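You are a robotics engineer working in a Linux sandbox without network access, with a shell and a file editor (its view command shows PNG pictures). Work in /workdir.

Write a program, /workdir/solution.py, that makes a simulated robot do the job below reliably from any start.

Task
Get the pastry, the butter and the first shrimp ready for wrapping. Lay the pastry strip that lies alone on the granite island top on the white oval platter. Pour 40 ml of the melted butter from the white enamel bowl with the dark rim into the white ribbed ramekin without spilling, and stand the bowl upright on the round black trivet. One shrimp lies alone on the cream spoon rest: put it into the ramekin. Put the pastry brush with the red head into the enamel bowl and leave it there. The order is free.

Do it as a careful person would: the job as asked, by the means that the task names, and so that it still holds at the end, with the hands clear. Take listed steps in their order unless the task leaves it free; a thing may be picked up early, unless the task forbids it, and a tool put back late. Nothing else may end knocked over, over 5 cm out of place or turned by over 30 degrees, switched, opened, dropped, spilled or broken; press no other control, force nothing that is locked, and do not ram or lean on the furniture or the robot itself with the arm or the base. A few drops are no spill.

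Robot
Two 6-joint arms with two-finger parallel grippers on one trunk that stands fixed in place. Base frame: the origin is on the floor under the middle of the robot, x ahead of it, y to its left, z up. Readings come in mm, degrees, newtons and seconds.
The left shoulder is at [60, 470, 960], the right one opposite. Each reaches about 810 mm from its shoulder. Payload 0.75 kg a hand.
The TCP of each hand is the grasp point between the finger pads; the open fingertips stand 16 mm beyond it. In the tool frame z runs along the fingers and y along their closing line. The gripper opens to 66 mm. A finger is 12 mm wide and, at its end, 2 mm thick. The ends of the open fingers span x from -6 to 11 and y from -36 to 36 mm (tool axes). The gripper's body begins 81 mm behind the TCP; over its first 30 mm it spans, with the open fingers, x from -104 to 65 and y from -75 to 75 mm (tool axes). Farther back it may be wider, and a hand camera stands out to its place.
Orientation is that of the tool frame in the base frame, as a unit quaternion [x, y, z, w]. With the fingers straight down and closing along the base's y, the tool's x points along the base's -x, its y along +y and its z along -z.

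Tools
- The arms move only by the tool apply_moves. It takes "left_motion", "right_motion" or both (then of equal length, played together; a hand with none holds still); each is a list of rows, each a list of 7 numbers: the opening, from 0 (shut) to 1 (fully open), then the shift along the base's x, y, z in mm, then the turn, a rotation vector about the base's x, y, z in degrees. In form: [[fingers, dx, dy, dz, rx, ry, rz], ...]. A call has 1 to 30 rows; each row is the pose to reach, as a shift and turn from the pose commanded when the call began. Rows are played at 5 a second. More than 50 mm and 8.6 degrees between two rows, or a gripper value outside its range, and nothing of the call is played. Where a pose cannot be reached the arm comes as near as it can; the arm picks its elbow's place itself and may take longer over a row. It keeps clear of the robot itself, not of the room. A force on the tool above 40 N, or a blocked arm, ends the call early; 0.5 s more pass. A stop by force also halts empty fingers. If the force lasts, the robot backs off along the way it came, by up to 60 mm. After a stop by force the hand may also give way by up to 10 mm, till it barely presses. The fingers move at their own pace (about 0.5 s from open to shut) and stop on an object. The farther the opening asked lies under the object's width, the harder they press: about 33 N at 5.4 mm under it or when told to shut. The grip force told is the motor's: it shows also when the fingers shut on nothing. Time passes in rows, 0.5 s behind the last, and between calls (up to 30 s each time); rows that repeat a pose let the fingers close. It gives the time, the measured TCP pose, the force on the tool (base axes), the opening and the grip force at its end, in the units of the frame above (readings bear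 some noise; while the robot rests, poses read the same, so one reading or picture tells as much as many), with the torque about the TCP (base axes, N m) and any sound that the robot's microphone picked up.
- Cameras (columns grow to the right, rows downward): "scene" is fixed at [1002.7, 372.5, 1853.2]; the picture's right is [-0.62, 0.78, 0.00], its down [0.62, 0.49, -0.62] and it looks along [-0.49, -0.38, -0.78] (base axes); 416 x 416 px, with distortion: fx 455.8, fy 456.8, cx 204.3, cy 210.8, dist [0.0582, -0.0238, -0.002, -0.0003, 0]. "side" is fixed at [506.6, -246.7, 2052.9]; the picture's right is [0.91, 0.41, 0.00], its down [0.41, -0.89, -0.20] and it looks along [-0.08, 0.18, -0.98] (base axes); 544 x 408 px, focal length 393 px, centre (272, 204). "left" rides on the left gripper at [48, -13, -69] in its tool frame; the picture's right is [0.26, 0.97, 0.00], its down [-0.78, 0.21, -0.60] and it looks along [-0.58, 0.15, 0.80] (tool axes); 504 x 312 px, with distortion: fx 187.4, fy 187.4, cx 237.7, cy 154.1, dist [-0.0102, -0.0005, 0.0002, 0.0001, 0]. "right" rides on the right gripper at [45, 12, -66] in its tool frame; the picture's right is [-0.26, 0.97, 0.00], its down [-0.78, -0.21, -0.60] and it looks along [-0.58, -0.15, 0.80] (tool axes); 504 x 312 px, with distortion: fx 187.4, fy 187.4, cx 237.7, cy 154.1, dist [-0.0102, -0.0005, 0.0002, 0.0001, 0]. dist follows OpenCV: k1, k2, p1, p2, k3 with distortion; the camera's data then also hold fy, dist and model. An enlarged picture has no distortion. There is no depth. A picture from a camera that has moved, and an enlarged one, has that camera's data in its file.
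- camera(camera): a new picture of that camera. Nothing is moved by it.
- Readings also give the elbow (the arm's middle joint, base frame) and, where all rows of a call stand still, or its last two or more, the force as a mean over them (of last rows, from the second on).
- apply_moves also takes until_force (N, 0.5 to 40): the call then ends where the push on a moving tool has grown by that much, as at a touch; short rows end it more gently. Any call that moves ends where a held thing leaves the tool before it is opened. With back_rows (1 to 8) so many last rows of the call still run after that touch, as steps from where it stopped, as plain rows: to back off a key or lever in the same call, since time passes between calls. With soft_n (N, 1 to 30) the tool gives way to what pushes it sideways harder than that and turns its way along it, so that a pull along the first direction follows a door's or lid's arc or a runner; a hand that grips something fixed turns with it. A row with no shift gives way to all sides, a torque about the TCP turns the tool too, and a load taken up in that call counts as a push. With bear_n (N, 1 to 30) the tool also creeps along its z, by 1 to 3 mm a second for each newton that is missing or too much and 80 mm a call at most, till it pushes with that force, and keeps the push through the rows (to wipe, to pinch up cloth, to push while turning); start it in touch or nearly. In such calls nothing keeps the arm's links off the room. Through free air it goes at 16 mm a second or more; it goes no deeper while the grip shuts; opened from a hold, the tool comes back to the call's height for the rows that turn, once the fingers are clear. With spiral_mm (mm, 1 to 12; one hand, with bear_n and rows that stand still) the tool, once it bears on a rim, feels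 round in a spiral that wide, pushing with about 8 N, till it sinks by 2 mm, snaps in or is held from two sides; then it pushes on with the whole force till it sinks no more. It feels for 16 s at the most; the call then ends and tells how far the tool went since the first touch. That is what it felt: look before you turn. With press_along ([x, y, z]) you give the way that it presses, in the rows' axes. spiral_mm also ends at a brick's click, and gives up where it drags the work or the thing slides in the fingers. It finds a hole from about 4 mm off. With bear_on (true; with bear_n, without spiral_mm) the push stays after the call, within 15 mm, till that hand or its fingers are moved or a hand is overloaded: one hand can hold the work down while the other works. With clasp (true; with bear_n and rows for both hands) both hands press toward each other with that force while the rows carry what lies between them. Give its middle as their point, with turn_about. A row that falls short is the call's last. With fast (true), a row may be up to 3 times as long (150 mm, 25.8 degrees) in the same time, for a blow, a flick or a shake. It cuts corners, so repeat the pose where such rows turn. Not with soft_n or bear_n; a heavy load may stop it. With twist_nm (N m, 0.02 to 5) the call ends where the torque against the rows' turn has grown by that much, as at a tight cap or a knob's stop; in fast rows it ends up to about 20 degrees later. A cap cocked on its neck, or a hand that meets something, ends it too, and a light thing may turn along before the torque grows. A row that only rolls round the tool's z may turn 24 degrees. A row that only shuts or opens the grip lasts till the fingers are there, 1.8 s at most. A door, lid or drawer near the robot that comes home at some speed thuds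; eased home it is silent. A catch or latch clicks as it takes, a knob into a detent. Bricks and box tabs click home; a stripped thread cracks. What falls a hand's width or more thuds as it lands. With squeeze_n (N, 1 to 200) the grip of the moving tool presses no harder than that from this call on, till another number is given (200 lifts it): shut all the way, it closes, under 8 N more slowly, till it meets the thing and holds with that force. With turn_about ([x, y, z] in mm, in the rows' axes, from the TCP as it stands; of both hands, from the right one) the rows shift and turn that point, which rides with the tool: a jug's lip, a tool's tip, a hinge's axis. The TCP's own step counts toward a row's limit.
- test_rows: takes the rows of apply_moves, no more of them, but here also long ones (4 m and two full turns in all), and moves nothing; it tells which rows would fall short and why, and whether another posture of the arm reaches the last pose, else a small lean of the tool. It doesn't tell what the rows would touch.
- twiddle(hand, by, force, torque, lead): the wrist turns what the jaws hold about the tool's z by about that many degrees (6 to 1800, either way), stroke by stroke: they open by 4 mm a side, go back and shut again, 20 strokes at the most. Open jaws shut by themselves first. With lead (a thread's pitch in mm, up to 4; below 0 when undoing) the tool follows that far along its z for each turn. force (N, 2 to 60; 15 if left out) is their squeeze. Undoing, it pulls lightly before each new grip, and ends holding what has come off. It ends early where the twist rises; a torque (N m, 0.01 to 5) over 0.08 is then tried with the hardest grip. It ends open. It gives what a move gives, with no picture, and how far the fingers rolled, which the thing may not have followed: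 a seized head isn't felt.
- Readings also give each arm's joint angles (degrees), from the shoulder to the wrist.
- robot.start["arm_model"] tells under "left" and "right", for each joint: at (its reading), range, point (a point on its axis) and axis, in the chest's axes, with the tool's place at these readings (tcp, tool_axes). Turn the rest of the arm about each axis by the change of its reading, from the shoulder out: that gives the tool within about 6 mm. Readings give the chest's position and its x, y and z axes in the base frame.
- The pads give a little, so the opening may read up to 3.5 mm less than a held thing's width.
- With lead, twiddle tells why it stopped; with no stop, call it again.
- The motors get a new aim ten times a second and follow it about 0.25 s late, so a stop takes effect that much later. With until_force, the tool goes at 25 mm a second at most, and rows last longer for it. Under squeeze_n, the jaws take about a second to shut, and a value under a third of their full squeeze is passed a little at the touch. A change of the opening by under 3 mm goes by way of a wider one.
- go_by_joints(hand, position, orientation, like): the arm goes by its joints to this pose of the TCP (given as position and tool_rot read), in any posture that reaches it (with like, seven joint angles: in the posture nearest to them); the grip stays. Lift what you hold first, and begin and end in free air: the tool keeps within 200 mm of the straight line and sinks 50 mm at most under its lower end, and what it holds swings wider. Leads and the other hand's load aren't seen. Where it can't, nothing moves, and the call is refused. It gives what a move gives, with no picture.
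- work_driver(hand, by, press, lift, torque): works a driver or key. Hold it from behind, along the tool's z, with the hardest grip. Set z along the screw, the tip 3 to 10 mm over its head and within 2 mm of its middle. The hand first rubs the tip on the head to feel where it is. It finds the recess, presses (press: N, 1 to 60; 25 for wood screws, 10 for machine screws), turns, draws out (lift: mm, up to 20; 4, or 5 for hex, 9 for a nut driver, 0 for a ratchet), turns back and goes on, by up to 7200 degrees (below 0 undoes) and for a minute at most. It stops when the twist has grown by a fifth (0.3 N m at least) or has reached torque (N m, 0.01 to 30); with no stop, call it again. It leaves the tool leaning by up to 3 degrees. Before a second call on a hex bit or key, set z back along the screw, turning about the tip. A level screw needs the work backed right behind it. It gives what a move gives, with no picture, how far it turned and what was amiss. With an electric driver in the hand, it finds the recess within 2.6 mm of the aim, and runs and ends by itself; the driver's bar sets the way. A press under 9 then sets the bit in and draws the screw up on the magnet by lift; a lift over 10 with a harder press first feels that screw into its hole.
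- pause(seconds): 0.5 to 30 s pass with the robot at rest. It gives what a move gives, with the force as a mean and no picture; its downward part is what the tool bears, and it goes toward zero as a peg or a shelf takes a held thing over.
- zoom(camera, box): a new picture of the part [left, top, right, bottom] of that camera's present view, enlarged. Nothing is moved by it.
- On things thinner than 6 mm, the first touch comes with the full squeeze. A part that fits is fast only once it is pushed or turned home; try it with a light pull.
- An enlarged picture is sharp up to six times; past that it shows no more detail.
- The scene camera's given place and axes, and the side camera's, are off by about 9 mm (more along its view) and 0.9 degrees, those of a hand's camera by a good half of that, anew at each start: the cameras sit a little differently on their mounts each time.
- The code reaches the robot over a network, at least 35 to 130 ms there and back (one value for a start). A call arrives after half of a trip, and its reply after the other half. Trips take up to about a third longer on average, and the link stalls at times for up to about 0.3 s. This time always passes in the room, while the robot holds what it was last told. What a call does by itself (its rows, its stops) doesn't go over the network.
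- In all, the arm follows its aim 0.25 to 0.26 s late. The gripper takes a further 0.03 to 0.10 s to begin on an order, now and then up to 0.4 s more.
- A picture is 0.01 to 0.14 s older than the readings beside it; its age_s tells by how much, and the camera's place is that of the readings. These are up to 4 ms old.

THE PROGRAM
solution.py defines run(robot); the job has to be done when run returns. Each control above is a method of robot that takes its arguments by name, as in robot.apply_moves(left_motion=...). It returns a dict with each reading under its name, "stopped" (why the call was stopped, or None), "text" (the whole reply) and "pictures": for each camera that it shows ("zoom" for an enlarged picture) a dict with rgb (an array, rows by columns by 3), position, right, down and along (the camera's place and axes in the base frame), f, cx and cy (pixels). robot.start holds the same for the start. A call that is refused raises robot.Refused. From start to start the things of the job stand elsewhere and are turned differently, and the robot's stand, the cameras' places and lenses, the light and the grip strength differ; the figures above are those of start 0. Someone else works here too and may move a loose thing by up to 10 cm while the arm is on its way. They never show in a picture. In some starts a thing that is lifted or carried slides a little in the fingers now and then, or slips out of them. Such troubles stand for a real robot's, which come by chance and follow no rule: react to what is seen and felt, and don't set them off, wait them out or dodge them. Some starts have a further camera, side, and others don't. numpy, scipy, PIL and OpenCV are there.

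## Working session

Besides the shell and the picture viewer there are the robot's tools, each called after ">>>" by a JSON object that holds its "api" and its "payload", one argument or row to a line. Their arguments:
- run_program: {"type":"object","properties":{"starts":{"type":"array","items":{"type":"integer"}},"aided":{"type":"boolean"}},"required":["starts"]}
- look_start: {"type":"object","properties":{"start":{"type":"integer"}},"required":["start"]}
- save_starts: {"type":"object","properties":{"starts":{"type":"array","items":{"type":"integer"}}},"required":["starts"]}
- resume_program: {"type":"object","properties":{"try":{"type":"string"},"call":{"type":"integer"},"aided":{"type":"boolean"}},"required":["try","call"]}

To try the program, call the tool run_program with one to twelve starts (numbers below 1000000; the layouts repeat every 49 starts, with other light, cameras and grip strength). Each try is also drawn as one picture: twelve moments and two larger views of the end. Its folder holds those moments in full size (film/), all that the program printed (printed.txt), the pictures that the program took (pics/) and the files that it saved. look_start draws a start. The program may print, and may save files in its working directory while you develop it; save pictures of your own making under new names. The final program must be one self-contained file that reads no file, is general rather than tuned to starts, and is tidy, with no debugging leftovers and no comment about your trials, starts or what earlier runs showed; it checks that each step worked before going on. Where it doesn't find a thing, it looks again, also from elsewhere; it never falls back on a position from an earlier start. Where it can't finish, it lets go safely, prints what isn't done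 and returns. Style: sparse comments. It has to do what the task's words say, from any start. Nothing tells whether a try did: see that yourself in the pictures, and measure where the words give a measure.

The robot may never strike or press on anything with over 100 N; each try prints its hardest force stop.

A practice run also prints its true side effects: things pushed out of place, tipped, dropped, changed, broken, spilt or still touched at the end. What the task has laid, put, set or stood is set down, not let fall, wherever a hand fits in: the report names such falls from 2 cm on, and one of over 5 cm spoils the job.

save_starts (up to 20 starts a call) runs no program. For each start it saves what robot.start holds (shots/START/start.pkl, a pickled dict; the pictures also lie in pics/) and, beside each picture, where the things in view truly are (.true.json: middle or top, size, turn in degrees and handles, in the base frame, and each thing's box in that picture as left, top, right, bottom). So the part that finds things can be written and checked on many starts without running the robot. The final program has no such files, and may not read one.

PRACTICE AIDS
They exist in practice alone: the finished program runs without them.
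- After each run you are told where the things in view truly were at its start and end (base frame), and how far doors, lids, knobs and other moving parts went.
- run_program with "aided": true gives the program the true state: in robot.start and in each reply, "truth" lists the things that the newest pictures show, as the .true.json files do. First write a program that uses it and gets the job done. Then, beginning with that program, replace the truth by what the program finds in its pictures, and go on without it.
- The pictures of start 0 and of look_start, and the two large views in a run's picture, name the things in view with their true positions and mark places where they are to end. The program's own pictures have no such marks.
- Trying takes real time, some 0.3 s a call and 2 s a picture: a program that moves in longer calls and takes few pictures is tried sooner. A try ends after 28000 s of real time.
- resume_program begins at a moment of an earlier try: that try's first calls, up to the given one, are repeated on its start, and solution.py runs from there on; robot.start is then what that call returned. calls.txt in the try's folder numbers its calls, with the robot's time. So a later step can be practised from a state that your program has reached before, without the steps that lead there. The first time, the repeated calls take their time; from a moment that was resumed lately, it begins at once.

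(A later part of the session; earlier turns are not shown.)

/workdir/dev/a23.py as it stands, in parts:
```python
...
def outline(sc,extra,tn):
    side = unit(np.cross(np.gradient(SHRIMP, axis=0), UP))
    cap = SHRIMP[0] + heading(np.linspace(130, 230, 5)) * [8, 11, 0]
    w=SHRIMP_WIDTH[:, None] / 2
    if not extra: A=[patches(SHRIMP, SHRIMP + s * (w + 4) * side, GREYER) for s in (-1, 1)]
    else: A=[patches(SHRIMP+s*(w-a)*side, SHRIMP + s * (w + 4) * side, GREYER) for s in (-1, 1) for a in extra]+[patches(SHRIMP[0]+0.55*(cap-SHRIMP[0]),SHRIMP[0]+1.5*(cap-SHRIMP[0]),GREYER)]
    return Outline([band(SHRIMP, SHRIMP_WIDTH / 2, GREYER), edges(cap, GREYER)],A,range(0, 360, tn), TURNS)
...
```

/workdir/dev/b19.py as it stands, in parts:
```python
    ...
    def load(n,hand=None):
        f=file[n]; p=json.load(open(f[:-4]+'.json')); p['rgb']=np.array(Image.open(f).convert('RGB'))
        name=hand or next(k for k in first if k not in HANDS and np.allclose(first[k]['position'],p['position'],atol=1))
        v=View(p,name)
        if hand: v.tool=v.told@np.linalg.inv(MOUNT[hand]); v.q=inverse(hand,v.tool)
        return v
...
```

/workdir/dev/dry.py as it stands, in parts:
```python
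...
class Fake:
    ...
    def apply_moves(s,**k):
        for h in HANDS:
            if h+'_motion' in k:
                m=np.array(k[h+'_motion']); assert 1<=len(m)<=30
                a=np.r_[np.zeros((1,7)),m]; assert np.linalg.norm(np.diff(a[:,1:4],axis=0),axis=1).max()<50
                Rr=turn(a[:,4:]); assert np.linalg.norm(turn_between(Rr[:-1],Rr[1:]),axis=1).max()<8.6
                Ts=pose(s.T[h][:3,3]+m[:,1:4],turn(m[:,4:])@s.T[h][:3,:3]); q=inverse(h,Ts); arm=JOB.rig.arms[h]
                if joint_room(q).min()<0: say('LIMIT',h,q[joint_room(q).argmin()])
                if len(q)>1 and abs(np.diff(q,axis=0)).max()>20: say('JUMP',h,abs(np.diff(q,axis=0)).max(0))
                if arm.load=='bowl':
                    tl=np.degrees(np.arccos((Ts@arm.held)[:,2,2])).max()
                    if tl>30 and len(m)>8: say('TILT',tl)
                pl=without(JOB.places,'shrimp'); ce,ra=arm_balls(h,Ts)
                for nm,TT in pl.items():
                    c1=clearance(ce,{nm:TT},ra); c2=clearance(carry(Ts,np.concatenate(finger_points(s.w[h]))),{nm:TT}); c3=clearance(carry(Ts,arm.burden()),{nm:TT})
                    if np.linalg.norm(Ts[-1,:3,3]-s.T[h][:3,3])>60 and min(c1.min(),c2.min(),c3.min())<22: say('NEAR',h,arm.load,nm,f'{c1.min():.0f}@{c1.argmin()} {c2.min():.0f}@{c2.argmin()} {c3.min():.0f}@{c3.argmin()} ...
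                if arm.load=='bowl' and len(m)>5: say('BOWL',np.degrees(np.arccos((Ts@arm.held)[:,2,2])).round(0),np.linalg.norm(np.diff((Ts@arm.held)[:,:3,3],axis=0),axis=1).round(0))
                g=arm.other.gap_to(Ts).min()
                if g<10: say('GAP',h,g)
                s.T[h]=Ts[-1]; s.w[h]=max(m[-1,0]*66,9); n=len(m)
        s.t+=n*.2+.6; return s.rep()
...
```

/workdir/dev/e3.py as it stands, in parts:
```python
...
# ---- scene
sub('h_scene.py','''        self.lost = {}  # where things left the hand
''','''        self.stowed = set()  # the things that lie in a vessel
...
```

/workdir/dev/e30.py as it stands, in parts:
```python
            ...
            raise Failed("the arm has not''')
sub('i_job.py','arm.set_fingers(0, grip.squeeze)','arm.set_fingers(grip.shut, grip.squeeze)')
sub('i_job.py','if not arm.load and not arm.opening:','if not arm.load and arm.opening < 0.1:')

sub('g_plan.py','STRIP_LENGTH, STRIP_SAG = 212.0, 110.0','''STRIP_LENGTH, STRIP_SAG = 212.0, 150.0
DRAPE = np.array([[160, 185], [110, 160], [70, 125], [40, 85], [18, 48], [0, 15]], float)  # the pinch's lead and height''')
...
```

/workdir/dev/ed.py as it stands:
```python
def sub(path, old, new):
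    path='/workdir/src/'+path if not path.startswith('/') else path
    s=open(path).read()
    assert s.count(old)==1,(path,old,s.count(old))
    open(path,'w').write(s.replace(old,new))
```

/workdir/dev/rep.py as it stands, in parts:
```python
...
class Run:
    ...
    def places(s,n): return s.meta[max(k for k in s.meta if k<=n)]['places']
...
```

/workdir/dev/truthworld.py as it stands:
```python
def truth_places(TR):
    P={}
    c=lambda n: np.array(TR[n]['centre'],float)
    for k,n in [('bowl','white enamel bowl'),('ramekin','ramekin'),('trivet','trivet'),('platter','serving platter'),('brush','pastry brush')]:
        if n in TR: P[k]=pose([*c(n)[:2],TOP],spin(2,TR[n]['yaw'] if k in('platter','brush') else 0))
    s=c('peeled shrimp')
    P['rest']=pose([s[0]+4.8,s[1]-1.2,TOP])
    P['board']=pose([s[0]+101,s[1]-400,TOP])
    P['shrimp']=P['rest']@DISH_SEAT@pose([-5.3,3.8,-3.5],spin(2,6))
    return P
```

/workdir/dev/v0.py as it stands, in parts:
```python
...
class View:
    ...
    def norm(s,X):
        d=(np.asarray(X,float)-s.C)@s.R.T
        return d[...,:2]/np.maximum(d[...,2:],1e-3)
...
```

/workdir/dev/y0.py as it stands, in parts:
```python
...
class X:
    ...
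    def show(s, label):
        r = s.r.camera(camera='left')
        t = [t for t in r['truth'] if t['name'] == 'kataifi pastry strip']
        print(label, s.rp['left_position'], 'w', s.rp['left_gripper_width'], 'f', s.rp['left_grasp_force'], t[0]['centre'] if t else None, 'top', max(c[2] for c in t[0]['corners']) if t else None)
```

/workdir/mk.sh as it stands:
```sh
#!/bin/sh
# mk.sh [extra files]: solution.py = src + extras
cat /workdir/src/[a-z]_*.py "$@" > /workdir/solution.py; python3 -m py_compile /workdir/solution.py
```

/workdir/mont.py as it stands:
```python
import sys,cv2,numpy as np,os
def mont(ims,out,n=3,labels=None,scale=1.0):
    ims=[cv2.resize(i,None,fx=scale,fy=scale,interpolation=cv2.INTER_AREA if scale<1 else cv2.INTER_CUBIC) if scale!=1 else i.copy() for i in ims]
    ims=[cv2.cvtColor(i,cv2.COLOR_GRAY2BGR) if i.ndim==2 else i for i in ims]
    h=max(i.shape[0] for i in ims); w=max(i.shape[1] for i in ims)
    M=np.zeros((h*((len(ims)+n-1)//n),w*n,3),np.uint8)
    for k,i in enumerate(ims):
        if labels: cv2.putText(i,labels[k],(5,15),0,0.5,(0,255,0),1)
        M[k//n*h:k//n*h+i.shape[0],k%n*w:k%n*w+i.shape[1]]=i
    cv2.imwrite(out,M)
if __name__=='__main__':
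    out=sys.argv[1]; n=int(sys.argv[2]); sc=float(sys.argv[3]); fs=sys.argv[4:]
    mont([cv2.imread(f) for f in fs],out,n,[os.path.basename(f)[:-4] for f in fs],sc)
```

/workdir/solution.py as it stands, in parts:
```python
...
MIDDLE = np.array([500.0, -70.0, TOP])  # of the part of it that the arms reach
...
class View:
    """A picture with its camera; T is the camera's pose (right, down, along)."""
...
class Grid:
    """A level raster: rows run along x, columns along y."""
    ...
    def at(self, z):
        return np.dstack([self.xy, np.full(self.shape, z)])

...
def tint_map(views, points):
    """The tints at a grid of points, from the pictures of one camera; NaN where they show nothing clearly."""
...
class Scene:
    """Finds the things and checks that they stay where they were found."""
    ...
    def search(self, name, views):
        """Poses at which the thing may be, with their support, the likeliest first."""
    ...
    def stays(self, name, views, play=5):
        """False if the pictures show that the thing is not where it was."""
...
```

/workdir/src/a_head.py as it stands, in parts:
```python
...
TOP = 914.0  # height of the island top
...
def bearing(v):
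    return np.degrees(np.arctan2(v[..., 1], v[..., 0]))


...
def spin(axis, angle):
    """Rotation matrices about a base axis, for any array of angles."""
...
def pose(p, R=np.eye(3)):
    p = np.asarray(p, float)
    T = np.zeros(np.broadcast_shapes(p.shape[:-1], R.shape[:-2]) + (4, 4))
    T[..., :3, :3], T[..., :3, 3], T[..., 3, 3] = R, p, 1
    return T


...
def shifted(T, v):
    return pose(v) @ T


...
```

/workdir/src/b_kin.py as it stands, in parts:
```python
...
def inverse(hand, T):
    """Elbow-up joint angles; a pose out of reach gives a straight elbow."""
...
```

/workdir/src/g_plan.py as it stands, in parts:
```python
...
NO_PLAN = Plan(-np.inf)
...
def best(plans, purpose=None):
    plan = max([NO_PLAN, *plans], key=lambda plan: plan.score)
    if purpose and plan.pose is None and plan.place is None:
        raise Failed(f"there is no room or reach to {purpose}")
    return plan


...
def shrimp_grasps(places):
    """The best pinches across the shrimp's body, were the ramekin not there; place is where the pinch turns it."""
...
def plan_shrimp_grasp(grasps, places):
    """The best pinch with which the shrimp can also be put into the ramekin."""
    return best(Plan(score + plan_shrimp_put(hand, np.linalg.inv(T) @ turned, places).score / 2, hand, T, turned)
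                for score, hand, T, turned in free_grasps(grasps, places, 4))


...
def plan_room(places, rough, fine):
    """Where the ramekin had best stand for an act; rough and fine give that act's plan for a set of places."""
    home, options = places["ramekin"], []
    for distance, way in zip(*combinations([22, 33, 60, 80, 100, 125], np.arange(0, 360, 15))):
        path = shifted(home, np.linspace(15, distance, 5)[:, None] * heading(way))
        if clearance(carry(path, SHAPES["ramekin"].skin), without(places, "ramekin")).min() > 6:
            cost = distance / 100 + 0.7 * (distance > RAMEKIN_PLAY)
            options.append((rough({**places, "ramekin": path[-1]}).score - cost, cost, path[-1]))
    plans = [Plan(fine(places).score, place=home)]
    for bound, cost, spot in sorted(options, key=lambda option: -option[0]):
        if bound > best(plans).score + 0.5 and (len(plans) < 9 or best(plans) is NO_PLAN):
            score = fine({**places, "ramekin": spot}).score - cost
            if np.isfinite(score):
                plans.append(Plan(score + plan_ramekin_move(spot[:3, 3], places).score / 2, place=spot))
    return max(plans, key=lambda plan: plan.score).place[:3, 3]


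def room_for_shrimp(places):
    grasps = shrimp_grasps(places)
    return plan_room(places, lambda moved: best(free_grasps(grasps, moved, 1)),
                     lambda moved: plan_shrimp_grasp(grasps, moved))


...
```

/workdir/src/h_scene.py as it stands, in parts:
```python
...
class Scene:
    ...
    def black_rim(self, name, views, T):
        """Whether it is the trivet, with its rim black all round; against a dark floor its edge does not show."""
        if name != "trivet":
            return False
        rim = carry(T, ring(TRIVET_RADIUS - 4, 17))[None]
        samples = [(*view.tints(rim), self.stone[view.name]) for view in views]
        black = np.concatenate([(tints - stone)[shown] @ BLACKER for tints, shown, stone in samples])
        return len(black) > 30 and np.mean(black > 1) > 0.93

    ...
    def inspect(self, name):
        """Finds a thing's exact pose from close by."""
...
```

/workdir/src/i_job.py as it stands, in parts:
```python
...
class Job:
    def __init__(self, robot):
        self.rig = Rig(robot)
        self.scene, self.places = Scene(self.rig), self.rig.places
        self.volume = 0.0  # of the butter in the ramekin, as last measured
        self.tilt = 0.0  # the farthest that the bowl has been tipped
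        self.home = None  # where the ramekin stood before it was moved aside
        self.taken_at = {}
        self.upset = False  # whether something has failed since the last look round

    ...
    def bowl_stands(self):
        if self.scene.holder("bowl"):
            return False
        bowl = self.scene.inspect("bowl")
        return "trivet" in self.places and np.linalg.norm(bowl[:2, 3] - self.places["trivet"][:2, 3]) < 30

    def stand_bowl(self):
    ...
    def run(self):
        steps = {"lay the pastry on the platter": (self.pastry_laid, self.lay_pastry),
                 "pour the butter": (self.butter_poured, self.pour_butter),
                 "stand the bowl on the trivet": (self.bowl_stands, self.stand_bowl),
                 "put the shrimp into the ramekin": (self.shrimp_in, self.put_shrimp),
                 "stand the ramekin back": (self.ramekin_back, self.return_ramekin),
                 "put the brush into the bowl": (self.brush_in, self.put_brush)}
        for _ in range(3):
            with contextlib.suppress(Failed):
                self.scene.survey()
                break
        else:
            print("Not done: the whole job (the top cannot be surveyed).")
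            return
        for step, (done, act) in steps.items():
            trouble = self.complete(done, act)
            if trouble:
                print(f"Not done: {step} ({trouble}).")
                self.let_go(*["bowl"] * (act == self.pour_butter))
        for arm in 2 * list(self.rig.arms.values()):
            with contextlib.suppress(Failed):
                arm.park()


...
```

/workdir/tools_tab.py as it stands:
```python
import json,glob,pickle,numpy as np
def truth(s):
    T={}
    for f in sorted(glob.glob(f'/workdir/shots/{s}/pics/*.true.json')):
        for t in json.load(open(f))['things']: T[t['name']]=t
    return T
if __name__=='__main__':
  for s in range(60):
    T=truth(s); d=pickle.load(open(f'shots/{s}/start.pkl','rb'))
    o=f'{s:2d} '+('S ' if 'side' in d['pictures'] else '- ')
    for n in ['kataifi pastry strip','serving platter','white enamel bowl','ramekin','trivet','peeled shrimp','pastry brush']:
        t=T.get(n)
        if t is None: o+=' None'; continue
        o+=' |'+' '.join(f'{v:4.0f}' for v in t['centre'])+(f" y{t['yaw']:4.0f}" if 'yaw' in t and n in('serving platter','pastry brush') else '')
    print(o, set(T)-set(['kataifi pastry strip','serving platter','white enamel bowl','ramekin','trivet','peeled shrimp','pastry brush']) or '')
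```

```bash
cd /workdir; cat > /tmp/e.py <<'E'
from ed import sub
sub('i_job.py', '''        self.taken_at = {}
''', '''        self.stand = None  # where the bowl was seen to stand on the trivet
        self.taken_at = {}
''')
sub('i_job.py', '''        bowl = self.scene.inspect("bowl")
        return "trivet" in self.places and np.linalg.norm(bowl[:2, 3] - self.places["trivet"][:2, 3]) < 30
''', '''        spot = self.scene.inspect("bowl")[:2, 3]
        if "trivet" in self.places and np.linalg.norm(spot - self.places["trivet"][:2, 3]) < 30:
            self.stand = spot
        return self.stand is not None

    def bowl_displaced(self):
        bowl = self.places.get("bowl")
        return self.stand is not None and (bowl is None or np.linalg.norm(bowl[:2, 3] - self.stand) > 35)
''')
sub('i_job.py', '''        for arm in 2 * list(self.rig.arms.values()):
''', '''        if self.bowl_displaced():
            print("Not done: the bowl has not stayed on the middle of the trivet.")
        for arm in 2 * list(self.rig.arms.values()):
''')
E
cd dev; python3 -c "import sys; sys.path.insert(0,'.'); exec(open('/tmp/e.py').read())"; cd ..
sed -i 's/min(c1.min(),c2.min(),c3.min())<22/min(c1.min(),c2.min(),c3.min()-30*(arm.load=="brush"))<22/' dev/dry.py
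for p in "9 24" "20 4" "30 41"; do for n in $p; do (mkdir -p /tmp/d$n; cd /tmp/d$n; OMP_NUM_THREADS=1 python3 /workdir/dev/dry.py $n 2>&1 | tail -3) & done; wait; done; for n in 9 24 20 4 30 41; do echo == $n; grep -E "NEAR|GAP|LIMIT|JUMP|FAILED" /tmp/d$n/dev.txt | cut -c1-130; done; grep -E "take\(shrimp|take\(ramekin|room_for" /tmp/d20/dev.txt | cut -c1-200
```

```text
t 478.8999999999994 calls 359 fails [] ml 38.9
478.8999999999994 359
t 413.0999999999996 calls 315 fails [] ml 39.0
413.0999999999996 315
t 497.2999999999996 calls 360 fails [] ml 39.0
497.2999999999996 360
t 459.4999999999995 calls 354 fails [] ml 39.1
459.4999999999995 354
t 568.0999999999993 calls 404 fails [] ml 38.9
568.0999999999993 404
  return fnb._ureduce(a, func=_nanmedian, keepdims=keepdims,
t 448.8999999999995 calls 352 fails [] ml 39.1
448.8999999999995 352
== 9
[113 133.0]      NEAR right None bowl 60@0 10@6 23@6 of 9
[234 298.1]      NEAR left shrimp ramekin 58@0 48@0 22@0 of 23
[291 382.3]      NEAR right brush trivet 60@0 60@0 39@11 of 14
[291 382.3]      NEAR right brush bowl 60@0 53@11 28@11 of 14
== 24
[115 135.2]      NEAR right None bowl 60@0 10@6 23@6 of 9
[223 289.1]        NEAR right None ramekin 60@0 21@7 36@7 of 10
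[276 358.9]      NEAR right shrimp rest 60@0 22@0 12@0 of 30
[336 447.5]      NEAR right brush trivet 60@0 60@0 36@13 of 16
[336 447.5]      NEAR right brush bowl 60@0 52@13 26@13 of 16
== 20
[155 202.2]      NEAR right None bowl 60@0 12@5 27@5 of 8
[336 466.7]      NEAR right brush trivet 60@0 60@0 42@10 of 13
[336 466.7]      NEAR right brush bowl 60@0 56@10 29@10 of 13
== 4
[106 124.2]      NEAR right None bowl 60@0 10@6 22@6 of 9
[116 135.8]    NEAR right bowl trivet 60@0 60@0 20@0 of 16
[218 267.5]        NEAR right None ramekin 60@0 21@9 36@9 of 12
[270 338.3]      NEAR right shrimp rest 60@0 24@0 13@0 of 30
[330 427.9]      NEAR right brush trivet 60@0 60@0 36@12 of 15
[330 427.9]      NEAR right brush bowl 60@0 49@12 26@12 of 15
== 30
[111 120.2]      NEAR right None bowl 60@6 10@6 23@6 of 9
[219 260.9]        NEAR right None ramekin 60@0 21@7 36@7 of 10
[271 330.3]      NEAR right shrimp rest 60@0 22@0 12@0 of 30
[328 417.1]      NEAR right brush trivet 60@0 60@0 38@13 of 16
[328 417.1]      NEAR right brush bowl 60@0 53@13 27@13 of 16
== 41
[112 143.6]      NEAR right None bowl 60@0 10@6 23@6 of 9
[280 373.1]      NEAR right shrimp rest 60@0 26@0 16@0 of 30
[379 528.9]      NEAR right brush trivet 60@0 60@0 40@12 of 15
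[379 528.9]      NEAR right brush bowl 52@12 49@12 27@12 of 15
[106 130.6]    room_for_pouring({..}) -> [576.7 -23.3 914. ]  14s
[106 130.6]      > take(ramekin Plan(-8.3 right <[559.7  14.2 960.9] x60 z140/60> | <[600.   0. 914.] x0 z0/0>))
[257 342.5]    room_for_shrimp({..}) -> [576.4 -23.6 914. ]  5s
[257 342.5]    > take(shrimp Plan(-18.4 left <[683.7  59.1 947.3] x96 z127/-31> | <[687.3  34.4 933.9] x15 z17/-180>))
```

```bash
cd /workdir; cat > dev/b20.py <<'E'
exec(open('/workdir/dev/lib.py').read())
from tools_tab import truth
exec(open('/workdir/dev/truthworld.py').read())
np.set_printoptions(precision=0,suppress=True)
rng=np.random.default_rng(int(sys.argv[1])); _m=plan_ramekin_move
def plan_ramekin_move(t,P):
    p=_m(t,P); L.append((t[:2].round().tolist(),round(p.score,1))); return p
def el(p): return None if p.pose is None else (round(p.score,1),inverse(p.hand,p.pose)[1:3].round().tolist(),_f(p.pose))
def _f(o): return f"z{np.degrees(np.arccos(o[2, 2])):.0f}/{bearing(o[:3, 2]):.0f}"
for k in range(4):
    L=[]; P=truth_places(truth(20)); P['bowl']=P['trivet']@pose([0,0,18]); P['ramekin']=pose([576.4,-23.6,TOP])
    if k:
        d=np.r_[rng.normal(0,2.5,2)+[1.5,-1.5],0]; P['rest']=shifted(P['rest'],d)@pose([0,0,0],spin(2,rng.normal(0,3))); P['shrimp']=shifted(P['shrimp'],d)@pose([*rng.normal(0,1.5,2),0],spin(2,rng.normal(0,6)))
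    t=room_for_shrimp(P); g=shrimp_grasps(P)
    print(k,'stay',el(plan_shrimp_grasp(g,P)),'->',t[:2],el(plan_shrimp_grasp(g,{**P,'ramekin':pose(t)})),L,flush=True)
E
for s in 1 2; do OMP_NUM_THREADS=1 python3 dev/b20.py $s > /tmp/o$s & done; wait; cat /tmp/o1 /tmp/o2 | sed 's/np.float64//g'
```

```text
0 stay ((-18.4), [59.0, 29.0], 'z127/-31') -> [576. -24.] ((-18.4), [59.0, 29.0], 'z127/-31') [([576.0, -84.0], (-11.6)), ([592.0, -82.0], (-6.9)), ([606.0, -76.0], (-7.1)), ([619.0, -66.0], (-9.4)), ([628.0, -54.0], -inf), ([597.0, -101.0], (-6.4)), ([633.0, -80.0], -inf), ([646.0, -64.0], -inf)]
1 stay ((-19.1), [60.0, 29.0], 'z128/-32') -> [576. -24.] ((-19.1), [60.0, 29.0], 'z128/-32') [([576.0, -84.0], (-11.6)), ([592.0, -82.0], (-6.9)), ([606.0, -76.0], (-7.1)), ([619.0, -66.0], (-9.4)), ([628.0, -54.0], -inf), ([507.0, 16.0], (-7.6)), ([633.0, -80.0], -inf), ([646.0, -64.0], -inf)]
2 stay ((-19.4), [60.0, 28.0], 'z128/-32') -> [576. -24.] ((-19.4), [60.0, 28.0], 'z128/-32') [([576.0, -84.0], (-11.6)), ([592.0, -82.0], (-6.9)), ([606.0, -76.0], (-7.1)), ([619.0, -66.0], (-9.4)), ([628.0, -54.0], -inf), ([597.0, -101.0], (-6.4)), ([616.0, -93.0], (-7.2)), ([633.0, -80.0], -inf)]
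3 stay ((-17.8), [59.0, 30.0], 'z128/-32') -> [507.  16.] ((-12.0), [61.0, 31.0], 'z119/-16') [([576.0, -84.0], (-11.6)), ([592.0, -82.0], (-6.9)), ([606.0, -76.0], (-7.1)), ([619.0, -66.0], (-9.4)), ([628.0, -54.0], -inf), ([507.0, 16.0], (-7.6)), ([616.0, -93.0], (-7.2)), ([646.0, -64.0], -inf)]
0 stay ((-18.4), [59.0, 29.0], 'z127/-31') -> [576. -24.] ((-18.4), [59.0, 29.0], 'z127/-31') [([576.0, -84.0], (-11.6)), ([592.0, -82.0], (-6.9)), ([606.0, -76.0], (-7.1)), ([619.0, -66.0], (-9.4)), ([628.0, -54.0], -inf), ([597.0, -101.0], (-6.4)), ([633.0, -80.0], -inf), ([646.0, -64.0], -inf)]
1 stay ((-21.2), [61.0, 25.0], 'z128/-38') -> [576. -24.] ((-21.2), [61.0, 25.0], 'z128/-38') [([598.0, -24.0], (-11.3)), ([598.0, -18.0], (-11.5)), ([595.0, -13.0], (-10.5)), ([592.0, -8.0], (-9.9)), ([587.0, -5.0], (-9.3)), ([582.0, -2.0], (-8.8)), ([576.0, -2.0], (-8.5)), ([571.0, -2.0], (-8.3))]
2 stay ((-20.8), [62.0, 24.0], 'z129/-36') -> [576. -24.] ((-20.8), [62.0, 24.0], 'z129/-36') [([568.0, -55.0], (-16.5)), ([576.0, -84.0], (-11.6)), ([592.0, -82.0], (-6.9)), ([606.0, -76.0], (-7.1)), ([619.0, -66.0], (-9.4)), ([628.0, -54.0], -inf), ([576.0, -57.0], (-12.8)), ([597.0, -101.0], (-6.4))]
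3 stay ((-22.3), [63.0, 23.0], 'z128/-31') -> [507.  16.] ((-11.7), [60.0, 33.0], 'z119/-18') [([576.0, -84.0], (-11.6)), ([592.0, -82.0], (-6.9)), ([606.0, -76.0], (-7.1)), ([619.0, -66.0], (-9.4)), ([628.0, -54.0], -inf), ([507.0, 16.0], (-7.6)), ([597.0, -101.0], (-6.4)), ([633.0, -80.0], -inf)]
```

```bash
cd /workdir; cat > /tmp/e.py <<'E'
from ed import sub
sub('g_plan.py', '''(len(plans) < 9 or best(plans) is NO_PLAN)''', '''(len(plans) < 9 or best(plans).score < -15 and len(plans) < 60)''')
E
cd dev; python3 -c "import sys; sys.path.insert(0,'.'); exec(open('/tmp/e.py').read())"; cd ..; sed -i 's/,L,flush/,len(L),round(time.process_time()),flush/' dev/b20.py
for s in 1 2; do OMP_NUM_THREADS=1 python3 dev/b20.py $s > /tmp/o$s & done; wait; cat /tmp/o1 /tmp/o2 | sed 's/np.float64//g'
```

```text
0 stay ((-18.4), [59.0, 29.0], 'z127/-31') -> [490.  26.] ((-12.0), [62.0, 31.0], 'z119/-15') 55 32
1 stay ((-19.1), [60.0, 29.0], 'z128/-32') -> [490.  26.] ((-13.5), [63.0, 28.0], 'z118/-13') 59 63
2 stay ((-19.4), [60.0, 28.0], 'z128/-32') -> [576. -24.] ((-19.4), [60.0, 28.0], 'z128/-32') 59 91
3 stay ((-17.8), [59.0, 30.0], 'z128/-32') -> [490.  26.] ((-11.7), [61.0, 31.0], 'z119/-16') 53 118
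0 stay ((-18.4), [59.0, 29.0], 'z127/-31') -> [490.  26.] ((-12.0), [62.0, 31.0], 'z119/-15') 55 32
1 stay ((-21.2), [61.0, 25.0], 'z128/-38') -> [576. -24.] ((-21.2), [61.0, 25.0], 'z128/-38') 58 54
2 stay ((-20.8), [62.0, 24.0], 'z129/-36') -> [490.  26.] ((-11.1), [62.0, 28.0], 'z122/-17') 32 72
3 stay ((-22.3), [63.0, 23.0], 'z128/-31') -> [490.  26.] ((-11.4), [60.0, 33.0], 'z119/-18') 31 92
```

```bash
cd /workdir; cat > /tmp/e.py <<'E'
from ed import sub
sub('g_plan.py', '''best(plans).score < -15 and len(plans) < 60)''', '''best(plans).score < -15)''')
E
cd dev; python3 -c "import sys; sys.path.insert(0,'.'); exec(open('/tmp/e.py').read())"; cd ..; ./mk.sh; cp -r src old/src10; python3 -m pyflakes solution.py 2>&1 | head; awk 'length>125' solution.py; diff -r old/src9 src | grep -c '^[<>]'; python3 - <<'E'
import sys; sys.path.insert(0,'/workdir')
import solution as s, pickle, numpy as np, types
st=pickle.load(open('/workdir/shots/30/start.pkl','rb'))
views=[s.View(st['pictures'][k],k) for k in st['pictures']]
for v in views: v.T=v.told
sc=s.Scene(types.SimpleNamespace(places={},loads=lambda:{})); sc.stone={v.name:np.nanmedian(s.tint_map([v],s.Grid((380,-600),(640,560),6).at(s.TOP)),(0,1)) for v in views}
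T=s.pose([330,-141,s.TOP]); sc.places['trivet']=T
print(sc.black_rim('trivet',views,T),sc.black_rim('bowl',views,T),sc.stays('trivet',views),sc.stays('trivet',[]),[(t[:2,3].round(),round(x,2)) for t,x in sc.search('trivet',views)])
E
md5sum solution.py
```

```text
python3.13: No module named pyflakes
83
False False False True [(array([814., 380.]), np.float64(0.69)), (array([ 333., -154.]), np.float64(0.36)), (array([ 347., -147.]), np.float64(0.3)), (array([ 557., -331.]), np.float64(0.23))]
5b911fe726ad1f6bf554402c97a096ee  solution.py
numpy/lib/_nanfunctions_impl.py:1216: RuntimeWarning: All-NaN slice encountered
  return fnb._ureduce(a, func=_nanmedian, keepdims=keepdims,
```

```bash
cd /workdir; cat > /tmp/e.py <<'E'
from ed import sub
sub('h_scene.py', '''        """Whether it is the trivet, with its rim black all round; against a dark floor its edge does not show."""
        if name != "trivet":
''', '''        """Whether it is the trivet near the top's edge, black all round; against the dark floor it has no outline."""
        if name != "trivet" or T[0, 3] > MIDDLE[0]:
''')
E
cd dev; python3 -c "import sys; sys.path.insert(0,'.'); exec(open('/tmp/e.py').read())"; cd ..; ./mk.sh; rm -r old/src10; cp -r src old/src10; awk 'length>125' solution.py; python3 -c "import solution"; grep -c "LOG\|say(" solution.py; md5sum solution.py
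```

```text
0
27bd238d245ee2b877aa4793abd2c674  solution.py
```

>>> {"api": "run_program", "payload": {
  "starts": [2078,2088,2062,2067,2082,2050,2051,2052,2053,2054,2055,2056]
}}

```text
start 2078: the program ran to its end; ended at 754 s after 634 calls; force stops 1, the hardest at 40 N; side effects: none; picture: runs/042_start2078/film.png
truly, at the start (base frame, mm): kataifi pastry strip middle [578.0, 101.0, 919.0]; serving platter middle [610.0, 250.0, 928.0], turned -90.0 degrees; white enamel bowl middle [623.0, -143.0, 953.0], turned 175.0 degrees; ramekin middle [600.0, 0.0, 937.0], turned -90.0 degrees; trivet middle [429.0, -101.0, 923.0], turned 89.0 degrees; peeled shrimp middle [684.0, 33.0, 932.0]; pastry brush middle [479.0, -301.0, 920.0], turned 18.0 degrees
truly, at the end (base frame, mm): kataifi pastry strip middle [607.0, 256.0, 926.0]; serving platter middle [610.0, 250.0, 928.0], turned -90.0 degrees; white enamel bowl middle [428.0, -99.0, 971.0], turned 169.0 degrees; ramekin middle [598.0, -2.0, 937.0], turned -93.0 degrees; trivet middle [429.0, -101.0, 923.0], turned 89.0 degrees; peeled shrimp middle [597.0, -8.0, 930.0]; pastry brush middle [428.0, -48.0, 998.0], turned -90.0 degrees

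start 2088: the program ran to its end; ended at 583 s after 498 calls; force stops 0; side effects: none; picture: runs/042_start2088/film.png
truly, at the start (base frame, mm): kataifi pastry strip middle [478.0, 1.0, 919.0]; serving platter middle [510.0, 150.0, 928.0], turned -90.0 degrees; white enamel bowl middle [552.0, -304.0, 953.0], turned -111.0 degrees; ramekin middle [500.0, -100.0, 937.0], turned -90.0 degrees; trivet middle [334.0, -143.0, 923.0], turned -6.0 degrees; peeled shrimp middle [584.0, -67.0, 932.0]; pastry brush middle [472.0, -522.0, 920.0], turned 138.0 degrees; cream spoon rest middle [624.0, -68.0, 941.0], turned -90.0 degrees
truly, at the end (base frame, mm): kataifi pastry strip middle [517.0, 149.0, 926.0]; serving platter middle [510.0, 150.0, 928.0], turned -90.0 degrees; white enamel bowl middle [337.0, -138.0, 971.0], turned -120.0 degrees; ramekin middle [489.0, -122.0, 937.0], turned -94.0 degrees; trivet middle [334.0, -143.0, 923.0], turned -6.0 degrees; peeled shrimp middle [492.0, -113.0, 930.0]; pastry brush middle [340.0, -83.0, 1000.0], turned -89.0 degrees; lemon middle [640.0, -760.0, 942.0], turned -60.0 degrees

start 2062: the program ran to its end; ended at 615 s after 514 calls; force stops 0; side effects: none; picture: runs/042_start2062/film.png
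truly, at the start (base frame, mm): kataifi pastry strip middle [478.0, 1.0, 919.0]; serving platter middle [510.0, 150.0, 928.0], turned -90.0 degrees; white enamel bowl middle [490.0, -250.0, 953.0], turned -90.0 degrees; ramekin middle [500.0, -100.0, 937.0], turned -90.0 degrees; trivet middle [335.0, -256.0, 923.0], turned 77.0 degrees; peeled shrimp middle [584.0, -67.0, 932.0]; pastry brush middle [402.0, -455.0, 920.0], turned -175.0 degrees; cream spoon rest middle [624.0, -68.0, 941.0], turned -90.0 degrees
truly, at the end (base frame, mm): kataifi pastry strip middle [518.0, 152.0, 926.0]; serving platter middle [510.0, 150.0, 928.0], turned -90.0 degrees; white enamel bowl middle [334.0, -252.0, 971.0], turned -82.0 degrees; ramekin middle [477.0, -105.0, 937.0], turned -87.0 degrees; trivet middle [335.0, -256.0, 923.0], turned 77.0 degrees; peeled shrimp middle [481.0, -94.0, 930.0]; pastry brush middle [344.0, -195.0, 1002.0], turned -101.0 degrees; lemon middle [640.0, -760.0, 942.0], turned -60.0 degrees

start 2067: the program ran to its end; ended at 579 s after 471 calls; force stops 0; side effects: none; picture: runs/042_start2067/film.png
truly, at the start (base frame, mm): kataifi pastry strip middle [478.0, 101.0, 919.0]; serving platter middle [510.0, 250.0, 928.0], turned -90.0 degrees; white enamel bowl middle [490.0, -150.0, 953.0], turned -90.0 degrees; ramekin middle [500.0, 0.0, 937.0], turned -90.0 degrees; trivet middle [328.0, -110.0, 923.0], turned -87.0 degrees; peeled shrimp middle [584.0, 33.0, 932.0]; pastry brush middle [512.0, -385.0, 920.0], turned 141.0 degrees
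truly, at the end (base frame, mm): kataifi pastry strip middle [502.0, 260.0, 927.0]; serving platter middle [510.0, 250.0, 928.0], turned -90.0 degrees; white enamel bowl middle [328.0, -109.0, 971.0], turned -81.0 degrees; ramekin middle [500.0, 0.0, 937.0], turned -90.0 degrees; trivet middle [328.0, -110.0, 923.0], turned -87.0 degrees; peeled shrimp middle [501.0, -7.0, 930.0]; pastry brush middle [333.0, -53.0, 1001.0], turned -89.0 degrees; lemon middle [640.0, -660.0, 942.0], turned -60.0 degrees; garlic bulb middle [630.0, -760.0, 940.0], turned -90.0 degrees

start 2082: the program ran to its end; ended at 661 s after 520 calls; force stops 0; side effects: none; picture: runs/042_start2082/film.png
truly, at the start (base frame, mm): kataifi pastry strip middle [428.0, 51.0, 919.0]; serving platter middle [460.0, 200.0, 928.0], turned -90.0 degrees; white enamel bowl middle [527.0, -209.0, 953.0], turned 96.0 degrees; ramekin middle [450.0, -50.0, 937.0], turned -90.0 degrees; trivet middle [295.0, -159.0, 923.0], turned -25.0 degrees; peeled shrimp middle [534.0, -17.0, 932.0]; pastry brush middle [494.0, -457.0, 920.0], turned -68.0 degrees; cream spoon rest middle [574.0, -18.0, 941.0], turned -90.0 degrees
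truly, at the end (base frame, mm): kataifi pastry strip middle [461.0, 209.0, 927.0]; serving platter middle [460.0, 200.0, 928.0], turned -90.0 degrees; white enamel bowl middle [297.0, -157.0, 971.0], turned 111.0 degrees; ramekin middle [445.0, -72.0, 937.0], turned -94.0 degrees; trivet middle [295.0, -159.0, 923.0], turned -25.0 degrees; peeled shrimp middle [450.0, -64.0, 930.0]; pastry brush middle [310.0, -102.0, 1001.0], turned -100.0 degrees; lemon middle [590.0, -710.0, 942.0], turned -60.0 degrees; garlic bulb middle [580.0, -810.0, 940.0], turned -90.0 degrees

start 2050: the program ran to its end; ended at 703 s after 578 calls; force stops 0; side effects: none; picture: runs/042_start2050/film.png
truly, at the start (base frame, mm): kataifi pastry strip middle [528.0, 51.0, 919.0]; serving platter middle [560.0, 200.0, 928.0], turned -90.0 degrees; white enamel bowl middle [540.0, -200.0, 953.0], turned -90.0 degrees; ramekin middle [550.0, -50.0, 937.0], turned -90.0 degrees; trivet middle [375.0, -122.0, 923.0], turned -90.0 degrees; peeled shrimp middle [634.0, -17.0, 932.0]; pastry brush middle [643.0, -407.0, 920.0], turned -85.0 degrees
truly, at the end (base frame, mm): kataifi pastry strip middle [559.0, 198.0, 926.0]; serving platter middle [560.0, 200.0, 928.0], turned -90.0 degrees; white enamel bowl middle [376.0, -122.0, 971.0], turned -88.0 degrees; ramekin middle [554.0, -48.0, 937.0], turned -98.0 degrees; trivet middle [375.0, -122.0, 923.0], turned -90.0 degrees; peeled shrimp middle [561.0, -38.0, 930.0]; pastry brush middle [385.0, -64.0, 1003.0], turned -100.0 degrees; lemon middle [690.0, -710.0, 942.0], turned -60.0 degrees

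start 2051: the program ran to its end; ended at 615 s after 537 calls; force stops 0; side effects: none; picture: runs/042_start2051/film.png
truly, at the start (base frame, mm): kataifi pastry strip middle [478.0, 51.0, 919.0]; serving platter middle [510.0, 200.0, 928.0], turned -90.0 degrees; white enamel bowl middle [526.0, -227.0, 953.0], turned 86.0 degrees; ramekin middle [500.0, -50.0, 937.0], turned -90.0 degrees; trivet middle [325.0, -122.0, 923.0], turned -90.0 degrees; peeled shrimp middle [584.0, -17.0, 932.0]; pastry brush middle [454.0, -432.0, 920.0], turned -120.0 degrees; cream spoon rest middle [624.0, -18.0, 941.0], turned -90.0 degrees
truly, at the end (base frame, mm): kataifi pastry strip middle [510.0, 203.0, 926.0]; serving platter middle [510.0, 200.0, 928.0], turned -90.0 degrees; white enamel bowl middle [327.0, -120.0, 971.0], turned 91.0 degrees; ramekin middle [496.0, -84.0, 937.0], turned -93.0 degrees; trivet middle [325.0, -122.0, 923.0], turned -90.0 degrees; peeled shrimp middle [497.0, -73.0, 930.0]; pastry brush middle [336.0, -68.0, 1000.0], turned -99.0 degrees; lemon middle [640.0, -710.0, 942.0], turned -60.0 degrees; garlic bulb middle [630.0, -810.0, 940.0], turned -90.0 degrees

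start 2052: the program ran to its end; ended at 672 s after 577 calls; force stops 0; side effects: none; picture: runs/042_start2052/film.png
truly, at the start (base frame, mm): kataifi pastry strip middle [528.0, 51.0, 919.0]; serving platter middle [560.0, 200.0, 928.0], turned -90.0 degrees; white enamel bowl middle [540.0, -200.0, 953.0], turned -90.0 degrees; ramekin middle [550.0, -50.0, 937.0], turned -90.0 degrees; trivet middle [375.0, -122.0, 923.0], turned -90.0 degrees; peeled shrimp middle [634.0, -17.0, 932.0]; pastry brush middle [603.0, -403.0, 920.0], turned 58.0 degrees
truly, at the end (base frame, mm): kataifi pastry strip middle [572.0, 194.0, 927.0]; serving platter middle [560.0, 200.0, 928.0], turned -90.0 degrees; white enamel bowl middle [375.0, -118.0, 971.0], turned -76.0 degrees; ramekin middle [553.0, -47.0, 937.0], turned -92.0 degrees; trivet middle [375.0, -122.0, 923.0], turned -90.0 degrees; peeled shrimp middle [559.0, -43.0, 930.0]; pastry brush middle [383.0, -67.0, 999.0], turned -99.0 degrees; lemon middle [690.0, -710.0, 942.0], turned -60.0 degrees

start 2053: the program ran to its end; ended at 617 s after 544 calls; force stops 0; side effects: none; picture: runs/042_start2053/film.png
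truly, at the start (base frame, mm): kataifi pastry strip middle [528.0, 1.0, 919.0]; serving platter middle [560.0, 150.0, 928.0], turned -90.0 degrees; white enamel bowl middle [554.0, -297.0, 953.0], turned 10.0 degrees; ramekin middle [550.0, -100.0, 937.0], turned -90.0 degrees; trivet middle [382.0, -273.0, 923.0], turned -90.0 degrees; peeled shrimp middle [634.0, -67.0, 932.0]; pastry brush middle [594.0, -492.0, 920.0], turned -37.0 degrees
truly, at the end (base frame, mm): kataifi pastry strip middle [557.0, 152.0, 926.0]; serving platter middle [560.0, 150.0, 928.0], turned -90.0 degrees; white enamel bowl middle [381.0, -274.0, 971.0], turned 10.0 degrees; ramekin middle [550.0, -99.0, 937.0], turned -86.0 degrees; trivet middle [382.0, -273.0, 923.0], turned -90.0 degrees; peeled shrimp middle [555.0, -94.0, 930.0]; pastry brush middle [384.0, -213.0, 1003.0], turned -91.0 degrees

start 2054: the program ran to its end; ended at 719 s after 592 calls; force stops 0; side effects: none; picture: runs/042_start2054/film.png
truly, at the start (base frame, mm): kataifi pastry strip middle [578.0, 51.0, 919.0]; serving platter middle [610.0, 200.0, 928.0], turned -90.0 degrees; white enamel bowl middle [615.0, -237.0, 953.0], turned 158.0 degrees; ramekin middle [600.0, -50.0, 937.0], turned -90.0 degrees; trivet middle [431.0, -92.0, 923.0], turned 1.0 degrees; peeled shrimp middle [684.0, -17.0, 932.0]; pastry brush middle [620.0, -456.0, 920.0], turned 137.0 degrees
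truly, at the end (base frame, mm): kataifi pastry strip middle [613.0, 204.0, 927.0]; serving platter middle [610.0, 200.0, 928.0], turned -90.0 degrees; white enamel bowl middle [436.0, -89.0, 971.0], turned 145.0 degrees; ramekin middle [600.0, -50.0, 937.0], turned -88.0 degrees; trivet middle [431.0, -91.0, 923.0], turned 1.0 degrees; peeled shrimp middle [613.0, -50.0, 930.0]; pastry brush middle [446.0, -35.0, 1001.0], turned -100.0 degrees

start 2055: the program ran to its end; ended at 745 s after 600 calls; force stops 0; side effects: none; picture: runs/042_start2055/film.png
truly, at the start (base frame, mm): kataifi pastry strip middle [528.0, 51.0, 919.0]; serving platter middle [560.0, 200.0, 928.0], turned -90.0 degrees; white enamel bowl middle [540.0, -200.0, 953.0], turned -90.0 degrees; ramekin middle [550.0, -50.0, 937.0], turned -90.0 degrees; trivet middle [375.0, -122.0, 923.0], turned -90.0 degrees; peeled shrimp middle [634.0, -17.0, 932.0]; pastry brush middle [499.0, -416.0, 920.0], turned 89.0 degrees
truly, at the end (base frame, mm): kataifi pastry strip middle [567.0, 192.0, 927.0]; serving platter middle [560.0, 200.0, 928.0], turned -90.0 degrees; white enamel bowl middle [374.0, -123.0, 971.0], turned -92.0 degrees; ramekin middle [548.0, -50.0, 937.0], turned -92.0 degrees; trivet middle [375.0, -122.0, 923.0], turned -90.0 degrees; peeled shrimp middle [558.0, -48.0, 930.0]; pastry brush middle [386.0, -71.0, 1000.0], turned -101.0 degrees; lemon middle [690.0, -710.0, 942.0], turned -60.0 degrees

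start 2056: the program ran to its end; ended at 593 s after 512 calls; force stops 0; side effects: none; picture: runs/042_start2056/film.png
truly, at the start (base frame, mm): kataifi pastry strip middle [478.0, 51.0, 919.0]; serving platter middle [510.0, 200.0, 928.0], turned -90.0 degrees; white enamel bowl middle [584.0, -197.0, 953.0], turned -93.0 degrees; ramekin middle [500.0, -50.0, 937.0], turned -90.0 degrees; trivet middle [325.0, -122.0, 923.0], turned -90.0 degrees; peeled shrimp middle [584.0, -17.0, 932.0]; pastry brush middle [356.0, -293.0, 920.0], turned 10.0 degrees; cream spoon rest middle [624.0, -18.0, 941.0], turned -90.0 degrees
truly, at the end (base frame, mm): kataifi pastry strip middle [512.0, 197.0, 926.0]; serving platter middle [510.0, 200.0, 928.0], turned -90.0 degrees; white enamel bowl middle [324.0, -122.0, 971.0], turned -95.0 degrees; ramekin middle [496.0, -86.0, 937.0], turned -94.0 degrees; trivet middle [325.0, -122.0, 923.0], turned -90.0 degrees; peeled shrimp middle [499.0, -76.0, 930.0]; pastry brush middle [335.0, -68.0, 1001.0], turned -100.0 degrees; lemon middle [640.0, -710.0, 942.0], turned -60.0 degrees; garlic bulb middle [630.0, -810.0, 940.0], turned -90.0 degrees
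```

```bash
cd /workdir; for d in runs/042_*; do echo "$d: $(cat $d/printed.txt | tr '\n' ' ')"; done; md5sum solution.py runs/042_start2056/solution.py; python3 dev/b12.py 042; cp /tmp/a.png /tmp/butter.png; ls runs/042_start2056/film; python3 -c "
from PIL import Image
print(Image.open('runs/042_start2056/film.png').size)"
```

```text
runs/042_start2050: 
runs/042_start2051: 
runs/042_start2052: 
runs/042_start2053: 
runs/042_start2054: 
runs/042_start2055: 
runs/042_start2056: 
runs/042_start2062: 
runs/042_start2067: 
runs/042_start2078: 
runs/042_start2082: 
runs/042_start2088: 
27bd238d245ee2b877aa4793abd2c674  solution.py
27bd238d245ee2b877aa4793abd2c674  runs/042_start2056/solution.py
042_start2051 39.7 ml support 0.49 ['scene', 'side']
042_start2052 43.0 ml support 0.54 ['scene', 'side']
042_start2053 39.7 ml support 0.53 ['scene', 'side']
042_start2050 41.6 ml support 0.40 ['scene', 'side']
042_start2055 40.1 ml support 0.40 ['scene', 'side']
042_start2054 38.2 ml support 0.59 ['scene', 'side']
042_start2056 39.7 ml support 0.53 ['scene', 'side']
042_start2062 39.7 ml support 0.43 ['scene', 'side']
042_start2067 40.1 ml support 0.43 ['scene', 'side']
042_start2078 38.2 ml support 0.74 ['scene', 'side']
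042_start2082 41.6 ml support 0.57 ['scene', 'side']
042_start2088 40.1 ml support 0.58 ['scene', 'side']
00_0s.png
01_37s.png
02_80s.png
03_101s.png
04_128s.png
05_161s.png
06_207s.png
07_261s.png
08_322s.png
09_396s.png
10_488s.png
11_593s.png
(1280, 1000)
```

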